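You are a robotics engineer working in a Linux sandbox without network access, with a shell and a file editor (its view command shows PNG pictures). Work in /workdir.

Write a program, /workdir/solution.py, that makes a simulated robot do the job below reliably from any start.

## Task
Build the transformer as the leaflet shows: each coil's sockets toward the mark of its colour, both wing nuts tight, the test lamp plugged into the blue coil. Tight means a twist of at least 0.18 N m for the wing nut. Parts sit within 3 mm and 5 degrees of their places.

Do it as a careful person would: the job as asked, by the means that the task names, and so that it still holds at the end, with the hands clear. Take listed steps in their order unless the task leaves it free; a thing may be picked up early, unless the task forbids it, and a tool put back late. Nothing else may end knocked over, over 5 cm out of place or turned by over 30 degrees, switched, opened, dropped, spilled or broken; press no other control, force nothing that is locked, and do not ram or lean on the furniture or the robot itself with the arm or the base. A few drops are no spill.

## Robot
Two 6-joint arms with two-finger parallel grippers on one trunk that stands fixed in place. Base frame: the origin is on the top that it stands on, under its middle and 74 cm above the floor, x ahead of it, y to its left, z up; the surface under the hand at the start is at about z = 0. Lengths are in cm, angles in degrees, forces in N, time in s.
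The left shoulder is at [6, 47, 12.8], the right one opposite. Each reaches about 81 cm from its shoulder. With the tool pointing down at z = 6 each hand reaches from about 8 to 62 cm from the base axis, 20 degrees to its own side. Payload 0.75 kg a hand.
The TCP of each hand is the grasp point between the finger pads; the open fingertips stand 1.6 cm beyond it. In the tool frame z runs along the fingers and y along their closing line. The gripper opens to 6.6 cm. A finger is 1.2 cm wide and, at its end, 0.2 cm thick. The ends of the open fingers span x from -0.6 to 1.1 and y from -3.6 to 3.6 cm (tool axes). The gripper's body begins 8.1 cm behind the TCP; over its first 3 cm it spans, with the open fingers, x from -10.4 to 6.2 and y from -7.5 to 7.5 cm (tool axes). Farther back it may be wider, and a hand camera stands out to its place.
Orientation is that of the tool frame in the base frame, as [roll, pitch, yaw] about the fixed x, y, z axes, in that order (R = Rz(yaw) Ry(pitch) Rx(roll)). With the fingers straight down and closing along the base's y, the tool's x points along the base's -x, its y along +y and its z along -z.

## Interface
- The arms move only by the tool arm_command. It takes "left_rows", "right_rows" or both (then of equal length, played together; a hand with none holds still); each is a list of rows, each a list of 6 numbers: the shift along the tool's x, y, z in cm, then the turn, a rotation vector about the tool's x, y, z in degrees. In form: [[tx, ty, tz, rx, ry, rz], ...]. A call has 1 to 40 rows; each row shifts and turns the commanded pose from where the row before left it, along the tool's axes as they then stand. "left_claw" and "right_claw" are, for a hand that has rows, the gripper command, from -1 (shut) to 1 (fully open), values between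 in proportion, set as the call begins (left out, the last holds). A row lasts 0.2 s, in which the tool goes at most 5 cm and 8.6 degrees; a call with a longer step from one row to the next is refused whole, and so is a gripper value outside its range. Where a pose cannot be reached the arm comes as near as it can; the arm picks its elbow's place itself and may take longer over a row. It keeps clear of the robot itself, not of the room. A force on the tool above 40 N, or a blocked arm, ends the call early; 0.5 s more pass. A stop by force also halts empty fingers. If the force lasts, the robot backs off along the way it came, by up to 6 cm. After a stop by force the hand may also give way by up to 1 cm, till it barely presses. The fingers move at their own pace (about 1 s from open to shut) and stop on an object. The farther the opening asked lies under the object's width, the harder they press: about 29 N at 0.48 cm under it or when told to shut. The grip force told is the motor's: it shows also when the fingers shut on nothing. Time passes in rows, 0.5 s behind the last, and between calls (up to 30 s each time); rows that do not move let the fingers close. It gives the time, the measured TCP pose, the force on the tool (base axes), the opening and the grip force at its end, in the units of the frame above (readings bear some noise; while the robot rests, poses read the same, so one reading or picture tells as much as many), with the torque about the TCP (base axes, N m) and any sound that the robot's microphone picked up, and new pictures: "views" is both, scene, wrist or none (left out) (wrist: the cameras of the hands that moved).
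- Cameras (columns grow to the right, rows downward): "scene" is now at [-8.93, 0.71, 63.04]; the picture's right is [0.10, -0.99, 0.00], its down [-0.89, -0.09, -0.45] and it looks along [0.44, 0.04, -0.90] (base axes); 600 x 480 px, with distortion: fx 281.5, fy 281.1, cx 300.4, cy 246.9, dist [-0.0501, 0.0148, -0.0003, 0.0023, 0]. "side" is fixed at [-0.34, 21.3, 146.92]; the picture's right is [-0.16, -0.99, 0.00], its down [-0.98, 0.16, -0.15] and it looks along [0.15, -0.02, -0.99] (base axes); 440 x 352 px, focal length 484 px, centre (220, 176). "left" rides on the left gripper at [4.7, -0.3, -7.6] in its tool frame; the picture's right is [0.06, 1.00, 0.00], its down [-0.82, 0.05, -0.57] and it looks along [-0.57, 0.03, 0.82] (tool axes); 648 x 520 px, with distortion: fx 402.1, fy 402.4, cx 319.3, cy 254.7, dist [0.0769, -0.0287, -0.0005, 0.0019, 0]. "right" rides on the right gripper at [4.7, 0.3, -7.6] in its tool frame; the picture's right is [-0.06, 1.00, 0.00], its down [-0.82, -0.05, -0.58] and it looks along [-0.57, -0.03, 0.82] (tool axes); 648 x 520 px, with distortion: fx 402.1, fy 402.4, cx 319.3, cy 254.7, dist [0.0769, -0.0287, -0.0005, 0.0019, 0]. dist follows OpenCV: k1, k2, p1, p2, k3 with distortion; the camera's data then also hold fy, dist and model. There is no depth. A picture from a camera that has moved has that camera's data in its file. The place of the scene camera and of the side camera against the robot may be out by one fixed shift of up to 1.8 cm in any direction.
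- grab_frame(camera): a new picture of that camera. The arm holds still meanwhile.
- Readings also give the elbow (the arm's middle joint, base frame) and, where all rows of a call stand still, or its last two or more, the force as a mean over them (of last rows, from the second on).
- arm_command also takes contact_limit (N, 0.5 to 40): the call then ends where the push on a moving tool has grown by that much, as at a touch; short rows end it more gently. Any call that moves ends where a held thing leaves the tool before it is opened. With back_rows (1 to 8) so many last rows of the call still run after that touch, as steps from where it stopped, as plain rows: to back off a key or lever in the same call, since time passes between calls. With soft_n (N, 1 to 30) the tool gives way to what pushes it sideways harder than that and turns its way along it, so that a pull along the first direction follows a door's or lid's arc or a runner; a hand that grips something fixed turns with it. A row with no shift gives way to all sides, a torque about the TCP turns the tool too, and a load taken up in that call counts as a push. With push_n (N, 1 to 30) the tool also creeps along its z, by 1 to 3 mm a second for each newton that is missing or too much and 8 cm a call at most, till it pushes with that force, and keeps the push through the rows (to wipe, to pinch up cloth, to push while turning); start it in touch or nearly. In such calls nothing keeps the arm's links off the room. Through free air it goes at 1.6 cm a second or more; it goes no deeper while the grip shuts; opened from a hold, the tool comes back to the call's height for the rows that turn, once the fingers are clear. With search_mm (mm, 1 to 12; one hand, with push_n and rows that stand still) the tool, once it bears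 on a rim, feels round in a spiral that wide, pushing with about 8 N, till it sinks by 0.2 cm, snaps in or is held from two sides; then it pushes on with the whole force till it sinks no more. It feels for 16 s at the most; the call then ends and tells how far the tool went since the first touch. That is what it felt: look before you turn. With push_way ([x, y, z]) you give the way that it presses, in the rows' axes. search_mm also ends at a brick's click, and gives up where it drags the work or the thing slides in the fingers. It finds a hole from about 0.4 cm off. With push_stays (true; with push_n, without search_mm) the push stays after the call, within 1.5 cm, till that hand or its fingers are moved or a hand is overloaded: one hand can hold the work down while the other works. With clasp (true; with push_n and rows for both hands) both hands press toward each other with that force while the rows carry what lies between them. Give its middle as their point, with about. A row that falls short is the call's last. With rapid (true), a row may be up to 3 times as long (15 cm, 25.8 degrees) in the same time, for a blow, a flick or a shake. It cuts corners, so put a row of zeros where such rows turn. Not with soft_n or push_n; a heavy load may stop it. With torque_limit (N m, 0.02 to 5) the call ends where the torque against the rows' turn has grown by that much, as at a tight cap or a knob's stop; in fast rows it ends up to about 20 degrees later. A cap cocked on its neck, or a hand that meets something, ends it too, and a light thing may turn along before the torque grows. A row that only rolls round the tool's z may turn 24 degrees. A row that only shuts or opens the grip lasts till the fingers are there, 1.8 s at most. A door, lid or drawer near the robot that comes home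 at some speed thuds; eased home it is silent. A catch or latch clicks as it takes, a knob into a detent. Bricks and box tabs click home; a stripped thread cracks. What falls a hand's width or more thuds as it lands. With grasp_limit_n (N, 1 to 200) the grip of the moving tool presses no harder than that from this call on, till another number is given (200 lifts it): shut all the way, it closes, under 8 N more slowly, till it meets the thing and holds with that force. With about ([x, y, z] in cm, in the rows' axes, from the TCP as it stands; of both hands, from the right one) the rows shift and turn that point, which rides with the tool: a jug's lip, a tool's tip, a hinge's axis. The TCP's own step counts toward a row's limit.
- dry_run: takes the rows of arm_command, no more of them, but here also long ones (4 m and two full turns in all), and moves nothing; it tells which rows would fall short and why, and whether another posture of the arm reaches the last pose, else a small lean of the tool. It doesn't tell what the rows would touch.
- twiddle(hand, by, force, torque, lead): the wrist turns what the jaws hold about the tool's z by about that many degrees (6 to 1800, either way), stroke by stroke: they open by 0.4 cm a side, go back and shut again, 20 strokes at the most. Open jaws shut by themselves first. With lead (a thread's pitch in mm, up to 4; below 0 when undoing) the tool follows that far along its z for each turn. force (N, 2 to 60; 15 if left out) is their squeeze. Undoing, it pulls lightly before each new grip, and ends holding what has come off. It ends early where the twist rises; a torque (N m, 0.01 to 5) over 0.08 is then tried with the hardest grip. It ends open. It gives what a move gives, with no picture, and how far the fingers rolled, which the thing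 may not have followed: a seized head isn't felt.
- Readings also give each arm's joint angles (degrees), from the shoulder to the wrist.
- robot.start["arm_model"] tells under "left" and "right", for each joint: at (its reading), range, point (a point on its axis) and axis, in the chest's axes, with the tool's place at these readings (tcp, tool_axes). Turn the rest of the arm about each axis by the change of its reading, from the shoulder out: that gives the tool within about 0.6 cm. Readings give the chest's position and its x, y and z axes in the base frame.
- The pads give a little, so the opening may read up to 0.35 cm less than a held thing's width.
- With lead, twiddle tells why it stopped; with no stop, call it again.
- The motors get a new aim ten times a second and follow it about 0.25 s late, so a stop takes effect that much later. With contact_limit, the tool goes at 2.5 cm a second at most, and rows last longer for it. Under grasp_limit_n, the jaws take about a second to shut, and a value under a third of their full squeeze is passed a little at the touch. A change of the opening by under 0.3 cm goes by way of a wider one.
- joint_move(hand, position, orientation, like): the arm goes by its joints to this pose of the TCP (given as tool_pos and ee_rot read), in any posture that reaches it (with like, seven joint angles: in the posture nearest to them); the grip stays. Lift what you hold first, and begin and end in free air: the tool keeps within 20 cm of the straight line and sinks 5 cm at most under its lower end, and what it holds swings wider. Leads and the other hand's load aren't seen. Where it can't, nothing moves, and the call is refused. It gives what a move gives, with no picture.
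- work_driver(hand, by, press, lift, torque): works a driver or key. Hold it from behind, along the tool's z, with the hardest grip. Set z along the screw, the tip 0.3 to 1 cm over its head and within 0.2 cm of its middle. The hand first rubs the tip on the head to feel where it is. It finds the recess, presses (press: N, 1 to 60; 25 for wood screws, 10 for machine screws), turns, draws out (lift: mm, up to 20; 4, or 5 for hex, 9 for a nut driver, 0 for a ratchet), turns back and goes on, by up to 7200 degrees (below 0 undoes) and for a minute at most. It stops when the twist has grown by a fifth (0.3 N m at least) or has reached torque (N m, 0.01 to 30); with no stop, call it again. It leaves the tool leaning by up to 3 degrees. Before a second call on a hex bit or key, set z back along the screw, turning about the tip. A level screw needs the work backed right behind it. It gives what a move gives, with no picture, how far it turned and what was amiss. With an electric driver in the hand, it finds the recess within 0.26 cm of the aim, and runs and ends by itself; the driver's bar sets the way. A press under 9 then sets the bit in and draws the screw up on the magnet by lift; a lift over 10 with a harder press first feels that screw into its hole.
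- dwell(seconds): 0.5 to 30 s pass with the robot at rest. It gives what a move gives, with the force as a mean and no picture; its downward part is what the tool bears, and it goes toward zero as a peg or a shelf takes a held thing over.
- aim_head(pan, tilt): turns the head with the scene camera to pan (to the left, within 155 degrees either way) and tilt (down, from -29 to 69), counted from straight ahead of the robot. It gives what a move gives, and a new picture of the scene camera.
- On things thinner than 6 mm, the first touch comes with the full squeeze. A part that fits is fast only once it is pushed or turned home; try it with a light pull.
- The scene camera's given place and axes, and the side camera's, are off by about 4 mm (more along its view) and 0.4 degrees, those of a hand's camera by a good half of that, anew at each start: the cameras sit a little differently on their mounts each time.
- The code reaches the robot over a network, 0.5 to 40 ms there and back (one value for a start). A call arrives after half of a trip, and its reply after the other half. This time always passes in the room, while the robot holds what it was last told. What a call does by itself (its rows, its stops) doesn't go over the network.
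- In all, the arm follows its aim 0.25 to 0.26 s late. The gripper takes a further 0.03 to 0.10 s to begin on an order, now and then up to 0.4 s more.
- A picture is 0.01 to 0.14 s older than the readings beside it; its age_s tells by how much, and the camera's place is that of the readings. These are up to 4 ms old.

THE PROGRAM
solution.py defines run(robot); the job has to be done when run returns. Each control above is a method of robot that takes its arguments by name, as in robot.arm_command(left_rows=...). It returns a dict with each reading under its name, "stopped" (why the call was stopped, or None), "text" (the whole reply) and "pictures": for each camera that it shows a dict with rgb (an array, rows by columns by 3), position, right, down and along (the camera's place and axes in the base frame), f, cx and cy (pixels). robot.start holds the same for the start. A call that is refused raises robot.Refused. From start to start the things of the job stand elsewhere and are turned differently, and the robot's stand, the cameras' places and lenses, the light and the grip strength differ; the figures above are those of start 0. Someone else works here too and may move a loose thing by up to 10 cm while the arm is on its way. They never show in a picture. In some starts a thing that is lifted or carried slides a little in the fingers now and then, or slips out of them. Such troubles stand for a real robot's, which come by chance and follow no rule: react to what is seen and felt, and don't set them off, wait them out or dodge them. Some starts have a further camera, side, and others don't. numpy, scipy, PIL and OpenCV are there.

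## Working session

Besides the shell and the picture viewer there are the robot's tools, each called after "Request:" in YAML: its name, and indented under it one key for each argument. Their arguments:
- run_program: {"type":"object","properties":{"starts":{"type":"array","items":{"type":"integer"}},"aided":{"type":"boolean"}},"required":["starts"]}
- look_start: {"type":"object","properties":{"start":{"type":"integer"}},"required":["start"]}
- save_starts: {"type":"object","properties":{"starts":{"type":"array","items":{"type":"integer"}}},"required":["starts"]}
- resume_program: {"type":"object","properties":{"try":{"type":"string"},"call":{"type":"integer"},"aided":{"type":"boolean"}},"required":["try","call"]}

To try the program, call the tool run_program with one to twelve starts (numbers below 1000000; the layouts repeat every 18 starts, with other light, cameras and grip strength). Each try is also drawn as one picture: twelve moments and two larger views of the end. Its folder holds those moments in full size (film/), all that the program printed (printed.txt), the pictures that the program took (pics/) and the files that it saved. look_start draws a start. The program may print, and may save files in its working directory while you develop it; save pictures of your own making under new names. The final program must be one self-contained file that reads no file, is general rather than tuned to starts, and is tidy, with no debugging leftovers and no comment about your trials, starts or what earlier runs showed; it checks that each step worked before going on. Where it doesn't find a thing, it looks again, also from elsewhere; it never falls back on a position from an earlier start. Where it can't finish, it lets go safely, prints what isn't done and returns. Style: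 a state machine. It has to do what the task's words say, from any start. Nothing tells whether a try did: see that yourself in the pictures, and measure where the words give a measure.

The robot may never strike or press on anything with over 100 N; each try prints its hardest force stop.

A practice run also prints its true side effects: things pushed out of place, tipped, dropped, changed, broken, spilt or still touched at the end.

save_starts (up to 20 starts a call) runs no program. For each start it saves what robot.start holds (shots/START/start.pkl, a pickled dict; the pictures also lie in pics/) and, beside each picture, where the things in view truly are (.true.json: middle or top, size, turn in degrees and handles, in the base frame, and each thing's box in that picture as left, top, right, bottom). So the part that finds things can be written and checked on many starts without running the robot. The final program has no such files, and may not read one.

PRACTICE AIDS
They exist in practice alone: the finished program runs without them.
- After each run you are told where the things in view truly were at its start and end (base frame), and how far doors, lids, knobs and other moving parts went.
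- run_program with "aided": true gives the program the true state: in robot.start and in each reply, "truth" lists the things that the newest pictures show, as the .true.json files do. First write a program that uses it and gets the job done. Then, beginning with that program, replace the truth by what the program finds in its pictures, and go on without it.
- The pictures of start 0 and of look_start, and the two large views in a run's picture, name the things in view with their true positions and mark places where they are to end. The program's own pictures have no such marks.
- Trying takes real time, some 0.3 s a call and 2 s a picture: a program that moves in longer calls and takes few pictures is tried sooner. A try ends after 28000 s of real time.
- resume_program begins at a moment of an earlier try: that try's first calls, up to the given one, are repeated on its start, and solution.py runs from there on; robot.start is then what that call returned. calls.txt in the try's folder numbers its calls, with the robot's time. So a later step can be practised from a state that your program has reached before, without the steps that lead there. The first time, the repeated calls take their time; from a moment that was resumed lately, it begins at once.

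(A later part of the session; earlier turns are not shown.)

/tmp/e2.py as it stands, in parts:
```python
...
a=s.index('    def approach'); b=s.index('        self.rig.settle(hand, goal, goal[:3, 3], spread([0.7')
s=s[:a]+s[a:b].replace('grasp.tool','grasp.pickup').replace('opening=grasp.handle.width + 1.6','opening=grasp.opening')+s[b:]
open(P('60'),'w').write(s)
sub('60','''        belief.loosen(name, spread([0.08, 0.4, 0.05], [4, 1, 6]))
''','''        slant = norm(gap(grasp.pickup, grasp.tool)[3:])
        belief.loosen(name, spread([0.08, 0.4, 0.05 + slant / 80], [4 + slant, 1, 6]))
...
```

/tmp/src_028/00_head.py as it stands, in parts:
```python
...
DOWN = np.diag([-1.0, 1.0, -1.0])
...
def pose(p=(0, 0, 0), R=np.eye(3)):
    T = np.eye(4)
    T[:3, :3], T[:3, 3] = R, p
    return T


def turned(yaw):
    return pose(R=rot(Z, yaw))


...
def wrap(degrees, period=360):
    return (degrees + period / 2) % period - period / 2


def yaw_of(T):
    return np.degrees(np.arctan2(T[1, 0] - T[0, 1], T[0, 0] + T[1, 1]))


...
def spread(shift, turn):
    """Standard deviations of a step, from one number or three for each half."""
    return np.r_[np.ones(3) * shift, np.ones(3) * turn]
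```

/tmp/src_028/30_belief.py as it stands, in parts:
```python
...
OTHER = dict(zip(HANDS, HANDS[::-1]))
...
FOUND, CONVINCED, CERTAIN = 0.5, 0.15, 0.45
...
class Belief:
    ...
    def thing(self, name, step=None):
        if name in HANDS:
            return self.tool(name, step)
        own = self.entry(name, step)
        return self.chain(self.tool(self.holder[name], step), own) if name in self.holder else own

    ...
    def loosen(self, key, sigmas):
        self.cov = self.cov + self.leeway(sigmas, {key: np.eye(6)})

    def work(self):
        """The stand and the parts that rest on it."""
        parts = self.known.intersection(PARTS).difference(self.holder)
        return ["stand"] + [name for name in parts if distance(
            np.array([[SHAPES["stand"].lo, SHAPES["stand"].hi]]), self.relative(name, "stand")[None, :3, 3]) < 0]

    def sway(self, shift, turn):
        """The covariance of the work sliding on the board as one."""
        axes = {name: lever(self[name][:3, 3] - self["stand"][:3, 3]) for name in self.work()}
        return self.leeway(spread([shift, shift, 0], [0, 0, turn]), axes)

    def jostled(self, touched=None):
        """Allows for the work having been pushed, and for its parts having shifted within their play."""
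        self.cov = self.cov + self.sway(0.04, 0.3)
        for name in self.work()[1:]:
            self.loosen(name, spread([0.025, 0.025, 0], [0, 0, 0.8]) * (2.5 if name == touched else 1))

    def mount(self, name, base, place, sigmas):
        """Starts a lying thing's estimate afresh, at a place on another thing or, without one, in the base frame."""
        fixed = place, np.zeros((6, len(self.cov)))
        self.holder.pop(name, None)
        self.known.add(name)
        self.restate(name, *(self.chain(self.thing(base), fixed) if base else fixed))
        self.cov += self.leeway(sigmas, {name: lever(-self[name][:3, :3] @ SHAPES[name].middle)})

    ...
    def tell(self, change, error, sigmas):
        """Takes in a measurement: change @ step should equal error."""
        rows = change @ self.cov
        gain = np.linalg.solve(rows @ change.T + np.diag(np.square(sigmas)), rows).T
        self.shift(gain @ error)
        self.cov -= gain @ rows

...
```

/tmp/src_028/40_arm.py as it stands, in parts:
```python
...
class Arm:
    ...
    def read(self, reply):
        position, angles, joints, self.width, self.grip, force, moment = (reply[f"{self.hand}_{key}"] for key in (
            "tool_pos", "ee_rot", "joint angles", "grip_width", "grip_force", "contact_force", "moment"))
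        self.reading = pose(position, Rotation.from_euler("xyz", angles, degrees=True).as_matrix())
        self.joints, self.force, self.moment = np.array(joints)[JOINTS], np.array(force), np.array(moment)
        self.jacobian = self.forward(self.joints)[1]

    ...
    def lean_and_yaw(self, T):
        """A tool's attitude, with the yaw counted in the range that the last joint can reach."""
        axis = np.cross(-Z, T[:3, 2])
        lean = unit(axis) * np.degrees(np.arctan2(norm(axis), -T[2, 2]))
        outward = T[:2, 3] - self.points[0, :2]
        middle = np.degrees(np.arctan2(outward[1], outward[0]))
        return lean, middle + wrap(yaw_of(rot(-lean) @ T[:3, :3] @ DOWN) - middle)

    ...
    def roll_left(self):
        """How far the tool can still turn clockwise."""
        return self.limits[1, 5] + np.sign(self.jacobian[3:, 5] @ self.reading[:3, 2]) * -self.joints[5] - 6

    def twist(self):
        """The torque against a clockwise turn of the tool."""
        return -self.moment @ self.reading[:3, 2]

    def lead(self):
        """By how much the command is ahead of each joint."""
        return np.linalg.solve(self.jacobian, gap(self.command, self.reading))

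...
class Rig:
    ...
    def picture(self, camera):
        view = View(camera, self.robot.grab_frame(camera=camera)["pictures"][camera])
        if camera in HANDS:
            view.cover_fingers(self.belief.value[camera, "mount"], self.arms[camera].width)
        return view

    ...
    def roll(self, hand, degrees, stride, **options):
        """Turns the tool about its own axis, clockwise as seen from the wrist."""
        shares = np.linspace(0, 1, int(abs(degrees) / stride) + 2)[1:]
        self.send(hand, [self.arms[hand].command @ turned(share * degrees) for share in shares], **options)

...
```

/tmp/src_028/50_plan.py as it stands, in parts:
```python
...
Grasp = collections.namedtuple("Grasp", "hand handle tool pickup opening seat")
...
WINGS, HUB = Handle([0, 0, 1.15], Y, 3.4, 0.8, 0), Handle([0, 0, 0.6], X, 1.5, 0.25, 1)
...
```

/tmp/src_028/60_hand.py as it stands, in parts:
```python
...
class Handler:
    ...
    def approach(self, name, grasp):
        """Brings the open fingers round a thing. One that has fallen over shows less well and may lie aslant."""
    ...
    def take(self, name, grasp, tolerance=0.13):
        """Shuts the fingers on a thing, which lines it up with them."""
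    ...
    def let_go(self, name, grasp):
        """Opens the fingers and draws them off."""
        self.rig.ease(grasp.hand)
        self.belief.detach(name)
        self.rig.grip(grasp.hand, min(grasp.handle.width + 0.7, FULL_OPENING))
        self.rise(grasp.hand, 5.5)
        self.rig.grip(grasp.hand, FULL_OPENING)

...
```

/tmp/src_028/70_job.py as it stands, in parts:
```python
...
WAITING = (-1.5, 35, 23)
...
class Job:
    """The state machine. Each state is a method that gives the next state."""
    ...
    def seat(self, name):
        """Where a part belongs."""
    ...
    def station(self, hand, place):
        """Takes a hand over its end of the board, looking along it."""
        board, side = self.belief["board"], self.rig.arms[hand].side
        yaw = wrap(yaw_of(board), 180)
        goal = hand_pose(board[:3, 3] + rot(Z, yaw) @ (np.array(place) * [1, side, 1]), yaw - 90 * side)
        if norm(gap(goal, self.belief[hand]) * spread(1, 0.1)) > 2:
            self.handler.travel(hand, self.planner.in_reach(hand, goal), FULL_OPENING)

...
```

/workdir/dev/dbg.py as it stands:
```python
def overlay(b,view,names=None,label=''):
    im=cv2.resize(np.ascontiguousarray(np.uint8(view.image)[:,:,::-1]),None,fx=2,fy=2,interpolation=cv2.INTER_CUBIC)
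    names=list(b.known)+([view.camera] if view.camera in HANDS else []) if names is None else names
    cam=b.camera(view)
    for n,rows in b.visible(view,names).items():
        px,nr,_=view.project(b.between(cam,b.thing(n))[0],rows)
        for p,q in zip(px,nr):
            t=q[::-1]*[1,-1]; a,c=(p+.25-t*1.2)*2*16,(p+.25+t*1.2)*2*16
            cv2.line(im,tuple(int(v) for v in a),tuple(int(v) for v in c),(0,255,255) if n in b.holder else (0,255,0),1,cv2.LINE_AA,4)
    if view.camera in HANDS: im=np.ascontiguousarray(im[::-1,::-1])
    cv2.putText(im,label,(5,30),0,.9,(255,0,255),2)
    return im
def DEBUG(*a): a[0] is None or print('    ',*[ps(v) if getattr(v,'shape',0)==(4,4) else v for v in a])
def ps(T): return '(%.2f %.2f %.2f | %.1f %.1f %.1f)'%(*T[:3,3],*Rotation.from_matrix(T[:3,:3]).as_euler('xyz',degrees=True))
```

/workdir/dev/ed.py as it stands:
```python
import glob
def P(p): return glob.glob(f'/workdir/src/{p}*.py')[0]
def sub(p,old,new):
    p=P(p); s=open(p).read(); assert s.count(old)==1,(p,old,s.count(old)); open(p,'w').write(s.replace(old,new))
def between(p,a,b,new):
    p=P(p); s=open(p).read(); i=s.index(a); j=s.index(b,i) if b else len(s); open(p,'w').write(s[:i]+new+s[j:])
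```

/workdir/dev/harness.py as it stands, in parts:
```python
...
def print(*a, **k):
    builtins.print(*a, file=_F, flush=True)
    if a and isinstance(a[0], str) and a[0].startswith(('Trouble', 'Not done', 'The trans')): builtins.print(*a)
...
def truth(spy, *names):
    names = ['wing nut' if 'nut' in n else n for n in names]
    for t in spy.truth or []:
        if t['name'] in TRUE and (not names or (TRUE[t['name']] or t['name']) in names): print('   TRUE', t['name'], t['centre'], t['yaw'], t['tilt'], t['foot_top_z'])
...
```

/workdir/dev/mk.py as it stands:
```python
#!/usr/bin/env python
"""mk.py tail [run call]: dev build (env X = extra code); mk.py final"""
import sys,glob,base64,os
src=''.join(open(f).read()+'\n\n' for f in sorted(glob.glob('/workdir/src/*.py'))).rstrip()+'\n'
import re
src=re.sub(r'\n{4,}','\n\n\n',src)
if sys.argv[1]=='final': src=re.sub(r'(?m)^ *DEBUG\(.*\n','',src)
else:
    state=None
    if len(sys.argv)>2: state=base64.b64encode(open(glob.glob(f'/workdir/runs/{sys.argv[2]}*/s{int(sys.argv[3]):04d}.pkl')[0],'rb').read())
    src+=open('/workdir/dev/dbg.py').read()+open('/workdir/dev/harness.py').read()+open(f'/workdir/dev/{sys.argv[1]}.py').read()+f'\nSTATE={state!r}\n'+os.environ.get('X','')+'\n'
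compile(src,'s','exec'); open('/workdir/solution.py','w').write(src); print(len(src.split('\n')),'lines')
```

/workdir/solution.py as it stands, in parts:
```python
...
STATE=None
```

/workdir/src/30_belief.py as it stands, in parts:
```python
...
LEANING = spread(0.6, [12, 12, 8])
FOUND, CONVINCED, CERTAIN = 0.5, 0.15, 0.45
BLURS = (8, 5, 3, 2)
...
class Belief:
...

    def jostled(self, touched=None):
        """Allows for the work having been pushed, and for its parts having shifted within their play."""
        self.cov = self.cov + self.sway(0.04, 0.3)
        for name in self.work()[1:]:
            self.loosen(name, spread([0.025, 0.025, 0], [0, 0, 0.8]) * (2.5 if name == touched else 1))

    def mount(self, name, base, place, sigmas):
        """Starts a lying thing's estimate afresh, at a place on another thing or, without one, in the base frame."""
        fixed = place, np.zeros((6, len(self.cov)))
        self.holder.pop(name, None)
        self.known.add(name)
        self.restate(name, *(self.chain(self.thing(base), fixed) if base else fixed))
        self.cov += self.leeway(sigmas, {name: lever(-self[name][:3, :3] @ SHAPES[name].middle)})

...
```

View /tmp/m.png

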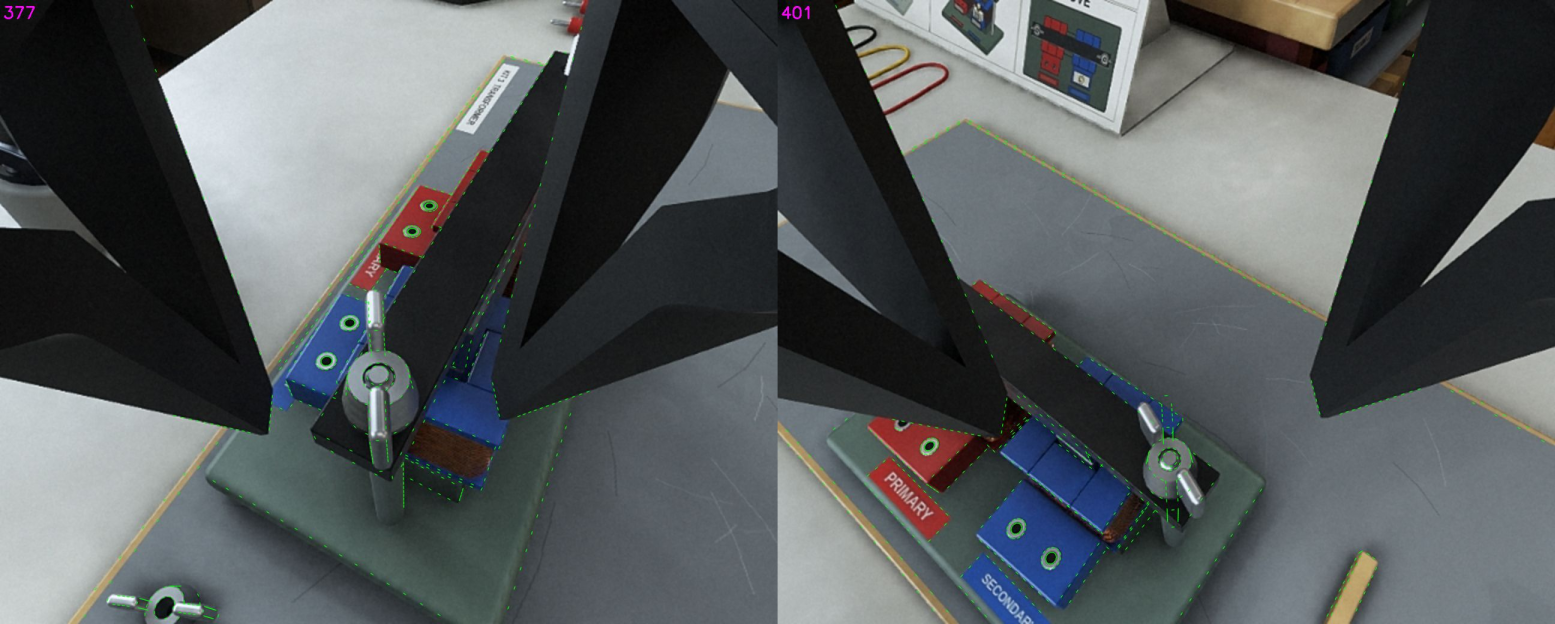

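```bash
cd /workdir; cat > dev/x7.py <<'EOF'
def main(rig, more):
    global Rig
    R = Rig; Rig = lambda r: rig; job = Job(rig.robot); Rig = R
    job.__dict__.update(more['job']); g = more['grasp']; b = rig.belief; H = job.handler
    for name, hand in TESTS:
        job.station(OTHER[hand], WAITING)
        g0 = Grasp(hand, HUB, None, None, 4.8, job.seat(name))
        tools = [turned(y) @ pose([0, 0, 2.0], DOWN) for y in (90, -90)]
        arm = rig.arms[hand]
        tool = min(tools, key=lambda T: abs(arm.lean_and_yaw(b[name] @ T)[1] - arm.lean_and_yaw(b[hand])[1]))
        hub = g0._replace(tool=tool, pickup=tool)
        H.approach(name, hub); H.take(name, hub, 0.2)
        for i in range(22):
            rig.picture(hand); truth(rig.robot, name); print('twist', round(arm.twist(), 2), 'lead', arm.lead()[5].round(1), 'joint', arm.joints[5])
            if arm.twist() > 0.5 or arm.roll_left() < 6: break
            rig.roll(hand, 5, 5, pause=2)
        H.let_go(name, hub); rig.picture(hand); truth(rig.robot, name)
EOF
X="TESTS=[('first nut','right')]" python dev/mk.py x7 029_start12 401
```

```text
2055 lines
```

Request:
resume_program:
  try: "029_start12"
  call: 401
  aided: true

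```text
start 12: the program ran to its end; ended at 591 s after 28 calls; force stops 0; side effects: none; picture: runs/030_start12/film.png
truly, at the start (base frame, cm): iron core middle [35.6, 19.5, 4.6], turned -90.0 degrees; red coil middle [24.5, 22.8, 3.1], turned -82.0 degrees; blue coil middle [24.8, 14.1, 3.1], turned -96.0 degrees; iron yoke middle [38.4, -27.5, 2.0], turned -4.0 degrees; clamp bar middle [29.8, -22.5, 2.2], turned -90.0 degrees; wing nut middle [20.9, -16.0, 2.0], turned -160.0 degrees; wing nut middle [23.3, -21.2, 2.0], turned -160.0 degrees; test lamp middle [22.1, -27.5, 3.8], turned -90.0 degrees; core stand middle [25.3, -2.0, 7.2], turned -90.0 degrees; grey work board middle [30.6, -2.0, 1.3], turned -90.0 degrees; knurled nut middle [21.9, -44.5, 1.7], turned 180.0 degrees; red banana plug middle [22.0, 36.0, 0.6], turned 94.0 degrees; red patch lead middle [37.0, 38.0, 0.2]; red banana plug middle [22.0, 40.0, 0.6], turned 117.0 degrees; transformer leaflet middle [60.6, 36.5, 13.3], turned -90.0 degrees; yellow banana plug middle [22.0, 42.4, 0.6], turned -95.0 degrees
truly, at the end (base frame, cm): iron core middle [26.6, -2.2, 6.4], turned 90.0 degrees; red coil middle [25.2, 1.5, 6.9], turned -89.0 degrees; blue coil middle [25.3, -6.0, 6.9], turned -87.0 degrees; iron yoke middle [26.6, -2.1, 10.4], turned 91.0 degrees; clamp bar middle [26.6, -2.2, 11.8], turned -90.0 degrees; wing nut middle [20.9, -16.1, 2.0], turned -160.0 degrees; wing nut middle [26.6, -9.9, 13.2], turned 68.0 degrees; test lamp middle [22.1, -27.6, 3.8], turned -90.0 degrees; core stand middle [25.4, -2.1, 7.2], turned -90.0 degrees; grey work board middle [30.6, -2.1, 1.3], turned -90.0 degrees; red banana plug middle [22.0, 36.0, 0.6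], turned 94.0 degrees; red banana plug middle [22.0, 40.0, 0.6], turned 117.0 degrees; red patch lead middle [37.0, 38.0, 0.2]; yellow banana plug middle [22.0, 42.4, 0.6], turned -95.0 degrees; yellow patch lead middle [37.0, 44.4, 0.2]; yellow banana plug middle [22.0, 46.4, 0.6], turned 91.0 degrees
```

```bash
cd /workdir; grep -E "twist|TRUE wing nut \[26" runs/030*/dev.txt | paste - - | cut -c1-140
```

```text
   TRUE wing nut [26.6, -9.9, 13.2] 68.0 0 [12.2, 14.2]	twist -0.02 lead 1.4 joint -6.6
   TRUE wing nut [26.6, -9.9, 13.2] 68.0 0 [12.2, 14.2]	twist 0.1 lead 2.2 joint -2.4
   TRUE wing nut [26.6, -9.9, 13.2] 68.0 0 [12.2, 14.2]	twist 0.09 lead 1.8 joint 2.9
   TRUE wing nut [26.6, -9.9, 13.2] 68.0 0 [12.2, 14.2]	twist 0.04 lead 1.8 joint 8.0
   TRUE wing nut [26.6, -9.9, 13.2] 69.0 0 [12.2, 14.2]	twist -0.12 lead 0.8 joint 13.9
   TRUE wing nut [26.6, -9.9, 13.2] 69.0 0 [12.2, 14.2]	twist 0.12 lead 1.9 joint 17.9
   TRUE wing nut [26.6, -9.9, 13.2] 68.0 0 [12.2, 14.2]	twist 0.32 lead 3.3 joint 21.5
   TRUE wing nut [26.6, -9.9, 13.2] 68.0 0 [12.2, 14.2]	twist 0.54 lead 4.8 joint 24.9
   TRUE wing nut [26.6, -9.9, 13.2] 68.0 0 [12.2, 14.2]	
```

```bash
cd /workdir; sed -e 's/if arm.twist() > 0.5 or arm.roll_left() < 6: break/if i == 17: break/' -e 's/rig.roll(hand, 5, 5, pause=2)/rig.roll(hand, -4, 5, pause=2)/' dev/x7.py > dev/x8.py; X="TESTS=[('first nut','right')]" python dev/mk.py x8 029_start12 401
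```

```text
2055 lines
```

Request:
resume_program:
  try: "029_start12"
  call: 401
  aided: true

```text
start 12: the program ran to its end; ended at 602 s after 48 calls; force stops 0; side effects: none; picture: runs/031_start12/film.png
truly, at the start (base frame, cm): iron core middle [35.6, 19.5, 4.6], turned -90.0 degrees; red coil middle [24.5, 22.8, 3.1], turned -82.0 degrees; blue coil middle [24.8, 14.1, 3.1], turned -96.0 degrees; iron yoke middle [38.4, -27.5, 2.0], turned -4.0 degrees; clamp bar middle [29.8, -22.5, 2.2], turned -90.0 degrees; wing nut middle [20.9, -16.0, 2.0], turned -160.0 degrees; wing nut middle [23.3, -21.2, 2.0], turned -160.0 degrees; test lamp middle [22.1, -27.5, 3.8], turned -90.0 degrees; core stand middle [25.3, -2.0, 7.2], turned -90.0 degrees; grey work board middle [30.6, -2.0, 1.3], turned -90.0 degrees; knurled nut middle [21.9, -44.5, 1.7], turned 180.0 degrees; red banana plug middle [22.0, 36.0, 0.6], turned 94.0 degrees; red patch lead middle [37.0, 38.0, 0.2]; red banana plug middle [22.0, 40.0, 0.6], turned 117.0 degrees; transformer leaflet middle [60.6, 36.5, 13.3], turned -90.0 degrees; yellow banana plug middle [22.0, 42.4, 0.6], turned -95.0 degrees
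truly, at the end (base frame, cm): iron core middle [26.6, -2.2, 6.4], turned 90.0 degrees; red coil middle [25.2, 1.5, 6.9], turned -89.0 degrees; blue coil middle [25.3, -6.0, 6.9], turned -87.0 degrees; iron yoke middle [26.6, -2.1, 10.4], turned 91.0 degrees; clamp bar middle [26.6, -2.2, 11.8], turned -90.0 degrees; wing nut middle [20.9, -16.1, 2.0], turned -160.0 degrees; wing nut middle [26.6, -9.9, 13.2], turned 105.0 degrees; test lamp middle [22.1, -27.6, 3.8], turned -90.0 degrees; core stand middle [25.4, -2.1, 7.2], turned -90.0 degrees; grey work board middle [30.6, -2.1, 1.3], turned -90.0 degrees; red banana plug middle [22.0, 36.0, 0.6], turned 94.0 degrees; red banana plug middle [22.0, 40.0, 0.6], turned 117.0 degrees; red patch lead middle [37.0, 38.0, 0.2]; yellow banana plug middle [22.0, 42.4, 0.6], turned -95.0 degrees; yellow patch lead middle [37.0, 44.4, 0.2]; yellow banana plug middle [22.0, 46.4, 0.6], turned 91.0 degrees
```

```bash
cd /workdir; grep -E "twist|TRUE wing nut \[26" runs/031*/dev.txt | paste - - | cut -c1-140; X="TESTS=[('first nut','left')]" python dev/mk.py x8 029_start14 323
```

```text
   TRUE wing nut [26.6, -9.9, 13.2] 68.0 0 [12.2, 14.2]	twist -0.0 lead 0.9 joint -5.5
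   TRUE wing nut [26.6, -9.9, 13.2] 69.0 0 [12.2, 14.2]	twist -0.11 lead 0.0 joint -8.6
   TRUE wing nut [26.6, -9.9, 13.2] 69.0 0 [12.2, 14.2]	twist -0.04 lead 0.4 joint -13.1
   TRUE wing nut [26.6, -9.9, 13.2] 69.0 0 [12.2, 14.2]	twist 0.01 lead 0.9 joint -17.6
   TRUE wing nut [26.6, -9.9, 13.2] 69.0 0 [12.2, 14.2]	twist 0.04 lead 0.8 joint -21.3
   TRUE wing nut [26.6, -9.9, 13.2] 69.0 0 [12.2, 14.2]	twist -0.07 lead 0.4 joint -24.9
   TRUE wing nut [26.6, -9.9, 13.2] 69.0 0 [12.2, 14.2]	twist -0.13 lead -0.2 joint -28.3
   TRUE wing nut [26.6, -9.9, 13.2] 69.0 0 [12.2, 14.2]	twist -0.35 lead -1.5 joint -31.1
   TRUE wing nut [26.6, -9.9, 13.2] 69.0 0 [12.2, 14.2]	twist -0.54 lead -2.7 joint -33.8
   TRUE wing nut [26.6, -9.9, 13.2] 70.0 0 [12.2, 14.2]	twist -0.8 lead -4.3 joint -36.4
   TRUE wing nut [26.6, -9.9, 13.2] 72.0 0 [12.2, 14.2]	twist -0.92 lead -4.9 joint -39.7
   TRUE wing nut [26.6, -9.9, 13.2] 77.0 0 [12.2, 14.2]	twist -0.86 lead -4.5 joint -44.1
   TRUE wing nut [26.6, -9.9, 13.2] 81.0 0 [12.2, 14.2]	twist -0.76 lead -4.0 joint -48.7
   TRUE wing nut [26.6, -9.9, 13.2] 86.0 0 [12.2, 14.2]	twist -0.69 lead -3.6 joint -53.0
   TRUE wing nut [26.6, -9.9, 13.2] 90.0 0 [12.2, 14.2]	twist -0.65 lead -3.0 joint -57.6
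   TRUE wing nut [26.6, -9.9, 13.2] 95.0 0 [12.2, 14.2]	twist -0.57 lead -2.5 joint -62.1
   TRUE wing nut [26.6, -9.9, 13.2] 100.0 0 [12.2, 14.2]	twist -0.5 lead -2.2 joint -66.5
   TRUE wing nut [26.6, -9.9, 13.2] 104.0 0 [12.2, 14.2]	twist -0.42 lead -1.7 joint -70.9
   TRUE wing nut [26.6, -9.9, 13.2] 105.0 0 [12.2, 14.2]	
2055 lines
```

Request:
resume_program:
  try: "029_start14"
  call: 323
  aided: true

```text
start 14: the program ran to its end; ended at 529 s after 47 calls; force stops 0; side effects: none; picture: runs/032_start14/film.png
truly, at the start (base frame, cm): iron core middle [35.6, 19.5, 4.6], turned -90.0 degrees; red coil middle [24.5, 22.8, 3.1], turned -82.0 degrees; blue coil middle [24.8, 14.1, 3.1], turned -96.0 degrees; iron yoke middle [38.4, -27.5, 2.0], turned -4.0 degrees; clamp bar middle [29.8, -22.5, 2.2], turned -90.0 degrees; wing nut middle [20.9, -16.0, 2.0], turned -160.0 degrees; wing nut middle [23.3, -21.2, 2.0], turned -160.0 degrees; test lamp middle [22.1, -27.5, 3.8], turned -90.0 degrees; core stand middle [25.3, -2.0, 7.2], turned -90.0 degrees; grey work board middle [30.6, -2.0, 1.3], turned -90.0 degrees; red banana plug middle [22.0, 36.0, 0.6], turned 94.0 degrees; red patch lead middle [37.0, 38.0, 0.2]; red banana plug middle [22.0, 40.0, 0.6], turned 117.0 degrees; yellow banana plug middle [22.0, 42.4, 0.6], turned -95.0 degrees; knurled nut middle [21.9, -44.5, 1.7], turned 180.0 degrees; yellow patch lead middle [37.0, 44.4, 0.2]
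truly, at the end (base frame, cm): iron core middle [26.6, -2.1, 6.4], turned 90.0 degrees; red coil middle [25.3, 1.6, 6.9], turned -89.0 degrees; blue coil middle [25.4, -5.9, 6.9], turned -89.0 degrees; iron yoke middle [26.6, -2.1, 10.4], turned -90.0 degrees; clamp bar middle [26.7, -2.1, 11.8], turned 90.0 degrees; wing nut middle [26.6, 5.8, 13.2], turned -124.0 degrees; wing nut middle [23.3, -21.2, 2.0], turned -160.0 degrees; test lamp middle [22.1, -27.5, 3.8], turned -90.0 degrees; core stand middle [25.4, -2.0, 7.2], turned -90.0 degrees; grey work board middle [30.6, -2.0, 1.3], turned -90.0 degrees; knurled nut middle [21.9, -44.5, 1.7], turned 180.0 degrees; class computer middle [34.1, -54.0, 3.7], turned 0.0 degrees; repair board middle [40.1, -50.5, 0.5], turned 0.0 degrees; air duct middle [52.3, -45.0, 1.7], turned 0.0 degrees; red banana plug middle [22.0, 36.0, 0.6], turned 94.0 degrees; fan middle [51.6, -56.5, 1.8], turned 12.0 degrees
```

```bash
cd /workdir; grep -E "twist|TRUE wing nut \[26" runs/032*/dev.txt | paste - - | cut -c1-140
```

```text
   TRUE wing nut [26.6, 5.8, 13.2] -163.0 0 [12.2, 14.2]	twist 0.01 lead -1.2 joint 78.0
   TRUE wing nut [26.6, 5.8, 13.2] -163.0 0 [12.2, 14.2]	twist -0.12 lead -0.4 joint 81.2
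   TRUE wing nut [26.6, 5.8, 13.2] -163.0 0 [12.2, 14.2]	twist -0.06 lead -0.3 joint 85.2
   TRUE wing nut [26.6, 5.8, 13.2] -163.0 0 [12.2, 14.2]	twist -0.06 lead -0.7 joint 89.5
   TRUE wing nut [26.6, 5.8, 13.2] -163.0 0 [12.2, 14.2]	twist -0.01 lead -0.7 joint 93.6
   TRUE wing nut [26.6, 5.8, 13.2] -163.0 0 [12.2, 14.2]	twist 0.03 lead -1.0 joint 97.8
   TRUE wing nut [26.6, 5.8, 13.2] -163.0 0 [12.2, 14.2]	twist -0.05 lead -0.9 joint 101.7
   TRUE wing nut [26.6, 5.8, 13.2] -162.0 0 [12.2, 14.2]	twist -0.22 lead 0.3 joint 104.5
   TRUE wing nut [26.6, 5.8, 13.2] -162.0 0 [12.2, 14.2]	twist -0.32 lead 0.8 joint 108.0
   TRUE wing nut [26.6, 5.7, 13.2] -158.0 0 [12.2, 14.2]	twist -0.31 lead 0.8 joint 112.0
   TRUE wing nut [26.6, 5.7, 13.2] -154.0 0 [12.2, 14.2]	twist -0.17 lead 0.4 joint 116.3
   TRUE wing nut [26.6, 5.7, 13.2] -150.0 0 [12.2, 14.2]	twist -0.14 lead 0.2 joint 120.6
   TRUE wing nut [26.6, 5.7, 13.2] -146.0 0 [12.2, 14.2]	twist -0.14 lead 0.1 joint 124.7
   TRUE wing nut [26.6, 5.8, 13.2] -141.0 0 [12.2, 14.2]	twist -0.12 lead -0.3 joint 129.1
   TRUE wing nut [26.6, 5.8, 13.2] -137.0 0 [12.2, 14.2]	twist -0.07 lead -0.6 joint 133.4
   TRUE wing nut [26.6, 5.8, 13.2] -132.0 0 [12.2, 14.2]	twist -0.09 lead -0.5 joint 137.3
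   TRUE wing nut [26.6, 5.8, 13.2] -128.0 0 [12.2, 14.2]	twist -0.07 lead -0.7 joint 141.6
   TRUE wing nut [26.6, 5.8, 13.2] -124.0 0 [12.2, 14.2]	twist -0.08 lead -0.8 joint 145.6
   TRUE wing nut [26.6, 5.8, 13.2] -124.0 0 [12.2, 14.2]	
```

```bash
cd /workdir; cat > /tmp/e.py <<'EOF'
from ed import *
between('30','    def jostled(','    def mount(','''    def jostled(self, touched):
        """Allows for the work having been pushed, and for its parts having shifted within their play."""
        self.cov = self.cov + self.sway(0.04, 0.3)
        for name in self.work()[1:]:
            self.loosen(name, spread([0.025, 0.025, 0], [0, 0, 0.8]) * (2.5 if name == touched else 1))
        if touched == "core":
            T, change = self.between(self.thing("stand"), self.thing("core"))
            self.tell(change[[0, 1, 5]], -np.r_[T[:2, 3], wrap(yaw_of(T), 180)], CORE_PLAY)

''')
sub('30','FOUND, CONVINCED','CORE_PLAY = (0.08, 0.08, 0.6)\nFOUND, CONVINCED')
EOF
PYTHONPATH=dev python /tmp/e.py
cat > dev/tries.py <<'EOF'
import sys,re,glob,collections
T=collections.defaultdict(list); H=collections.defaultdict(list)
for run in sys.argv[1:]:
    for f in sorted(glob.glob(f'/workdir/runs/{run}*/dev.txt')):
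        txt=open(f).read()
        for m in re.finditer(r'== STATE (\d+) place ([a-z ]+)\n(.*?)(?=== STATE)',txt,re.S):
            n=m[3].count(' hover '); 
            if n: T[m[2].split()[-1]].append(n)
            hv=re.findall(r'hover \((\S+) (\S+) (\S+) \| (\S+) (\S+) (\S+)\)',m[3]); en=re.findall(r' end \((\S+) (\S+) (\S+) \| (\S+) (\S+) (\S+)\)',m[3])
            if n>1: print(f.split('/')[-2],m[1],m[2],' ; '.join('h %s %s %s>e %s %s %s'%(a[0],a[1],a[5],b[0],b[1],b[2]) for a,b in zip(hv,en))[:230])
for k,v in T.items(): print(k,collections.Counter(v))
EOF
python dev/tries.py 019 020 022 029
```

```text
019_start0 87 blue coil h -0.02 -0.04 0.3>e 0.07 0.10 4.44 ; h -0.07 0.01 0.1>e 0.02 -0.05 4.51 ; h -0.09 -0.13 -0.1>e 0.07 -0.39 4.69 ; h -0.02 0.09 0.0>e 0.00 -0.08 -0.02
019_start0 480 lamp h -0.01 0.02 0.3>e 0.23 -0.12 1.14 ; h -0.03 0.02 -0.3>e -0.01 -0.01 -0.12
019_start10 191 clamp bar h 0.02 -0.02 0.0>e -0.06 0.07 0.37 ; h 0.01 -0.00 0.0>e 0.07 0.06 0.00
019_start11 62 core h -0.01 0.02 0.0>e -0.24 -0.07 0.77 ; h 0.00 -0.02 0.2>e 0.48 0.09 1.98 ; h 0.10 -0.04 0.1>e 0.17 0.02 -0.07
019_start11 214 yoke h -0.07 -0.06 -0.0>e -0.07 -0.02 0.53 ; h 0.06 -0.00 0.1>e -0.07 -0.07 0.54 ; h 0.02 -0.14 0.1>e 0.02 -0.08 0.02
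019_start6 44 red coil h -0.00 -0.01 0.2>e 0.08 -0.03 4.42 ; h -0.00 0.03 -0.0>e -0.04 0.01 0.10
019_start9 19 core h 0.05 0.03 -0.1>e -0.27 -0.09 0.77 ; h 0.01 -0.04 0.3>e 0.06 -0.01 -0.04
022_start1 130 blue coil h -0.01 0.04 0.2>e 0.05 -0.01 4.65 ; h -0.01 -0.02 -0.1>e -0.02 -0.04 0.03
022_start4 276 first nut h 0.00 -0.00 0.1>e 0.00 0.20 1.11 ; h 0.01 0.03 0.1>e -0.04 -0.01 0.54
022_start4 539 lamp h 0.01 -0.02 0.0>e 0.25 -0.30 0.69 ; h -0.02 -0.03 0.0>e 0.15 -0.58 -0.49
022_start5 19 core h 0.10 0.12 -0.3>e -0.12 -0.10 1.61 ; h 0.04 -0.00 0.5>e -0.04 0.08 0.07
022_start6 19 core h -0.01 -0.03 0.3>e -0.33 -0.09 0.74 ; h -0.00 -0.01 -0.0>e -0.02 -0.04 0.11
029_start12 82 blue coil h -0.05 0.06 -0.2>e 0.10 -0.07 4.42 ; h -0.01 -0.01 0.1>e 0.08 -0.05 4.53 ; h 0.02 -0.14 -0.1>e 0.13 -0.43 4.76 ; h 0.01 0.17 0.1>e -0.03 0.12 4.47 ; h 0.12 -0.01 -0.0>e 0.13 -0.04 4.64 ; h -0.07 -0.02 0.2>e -0.03 0.08 4.46 ; h -0
029_start13 127 yoke h -0.07 -0.07 -0.1>e -0.05 -0.02 0.51 ; h -0.04 -0.05 0.1>e 0.03 -0.04 0.04
029_start17 95 blue coil h -0.01 0.00 -0.1>e 0.12 0.01 4.47 ; h 0.08 -0.12 -0.1>e 0.02 -0.12 -0.01
029_start18 191 yoke h 0.09 0.01 -0.2>e 0.01 0.09 0.49 ; h 0.10 -0.06 -0.4>e 0.15 0.22 0.61 ; h 0.01 0.15 -0.0>e 0.23 0.45 0.62 ; h -0.11 -0.17 0.2>e -0.01 -0.04 0.59 ; h -0.19 0.02 0.3>e -0.03 0.17 0.57 ; h 0.08 0.01 0.4>e 0.15 0.20 0.57 ; h -0.07 0.
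029_start37 95 blue coil h -0.02 -0.03 -0.0>e 0.07 0.11 4.39 ; h 0.01 -0.05 0.0>e 0.04 -0.05 0.04
core Counter({1: 16, 2: 3, 3: 1})
coil Counter({1: 33, 2: 4, 4: 1, 8: 1})
yoke Counter({1: 15, 3: 1, 2: 1, 8: 1})
bar Counter({1: 17, 2: 1})
nut Counter({1: 32, 2: 1})
lamp Counter({1: 15, 2: 2})
```

```bash
cd /workdir; ls; ls src dev; wc -l src/*; cat dev/mk.py
```

```text
dev
pics
runs
shots
solution.py
src
start0
dev:
base.py
bench.py
cal.pkl
calfing.py
calib.py
dbg.py
drop.py
e1.py
e2.py
e3.py
e4.py
e5.py
ed.py
fit0.py
fitlamp.py
fitlamp2.py
fitnut.py
geo.py
harness.py
job.py
kin0.py
ld.py
lg.py
mk.py
mont.py
p.sh
q.sh
shapes0.py
slides.py
tries.py
view0.py
x1.py
x2.py
x3.py
x4.py
x5.py
x6.py
x7.py
x8.py

src:
00_head.py
10_shapes.py
20_view.py
30_belief.py
40_arm.py
50_plan.py
60_hand.py
70_job.py
  106 src/00_head.py
  305 src/10_shapes.py
  115 src/20_view.py
  405 src/30_belief.py
  226 src/40_arm.py
  224 src/50_plan.py
  217 src/60_hand.py
  360 src/70_job.py
 1958 total
#!/usr/bin/env python
"""mk.py tail [run call]: dev build (env X = extra code); mk.py final"""
import sys,glob,base64,os
src=''.join(open(f).read()+'\n\n' for f in sorted(glob.glob('/workdir/src/*.py'))).rstrip()+'\n'
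import re
src=re.sub(r'\n{4,}','\n\n\n',src)
if sys.argv[1]=='final': src=re.sub(r'(?m)^ *DEBUG\(.*\n','',src)
else:
    state=None
    if len(sys.argv)>2: state=base64.b64encode(open(glob.glob(f'/workdir/runs/{sys.argv[2]}*/s{int(sys.argv[3]):04d}.pkl')[0],'rb').read())
    src+=open('/workdir/dev/dbg.py').read()+open('/workdir/dev/harness.py').read()+open(f'/workdir/dev/{sys.argv[1]}.py').read()+f'\nSTATE={state!r}\n'+os.environ.get('X','')+'\n'
compile(src,'s','exec'); open('/workdir/solution.py','w').write(src); print(len(src.split('\n')),'lines')
```

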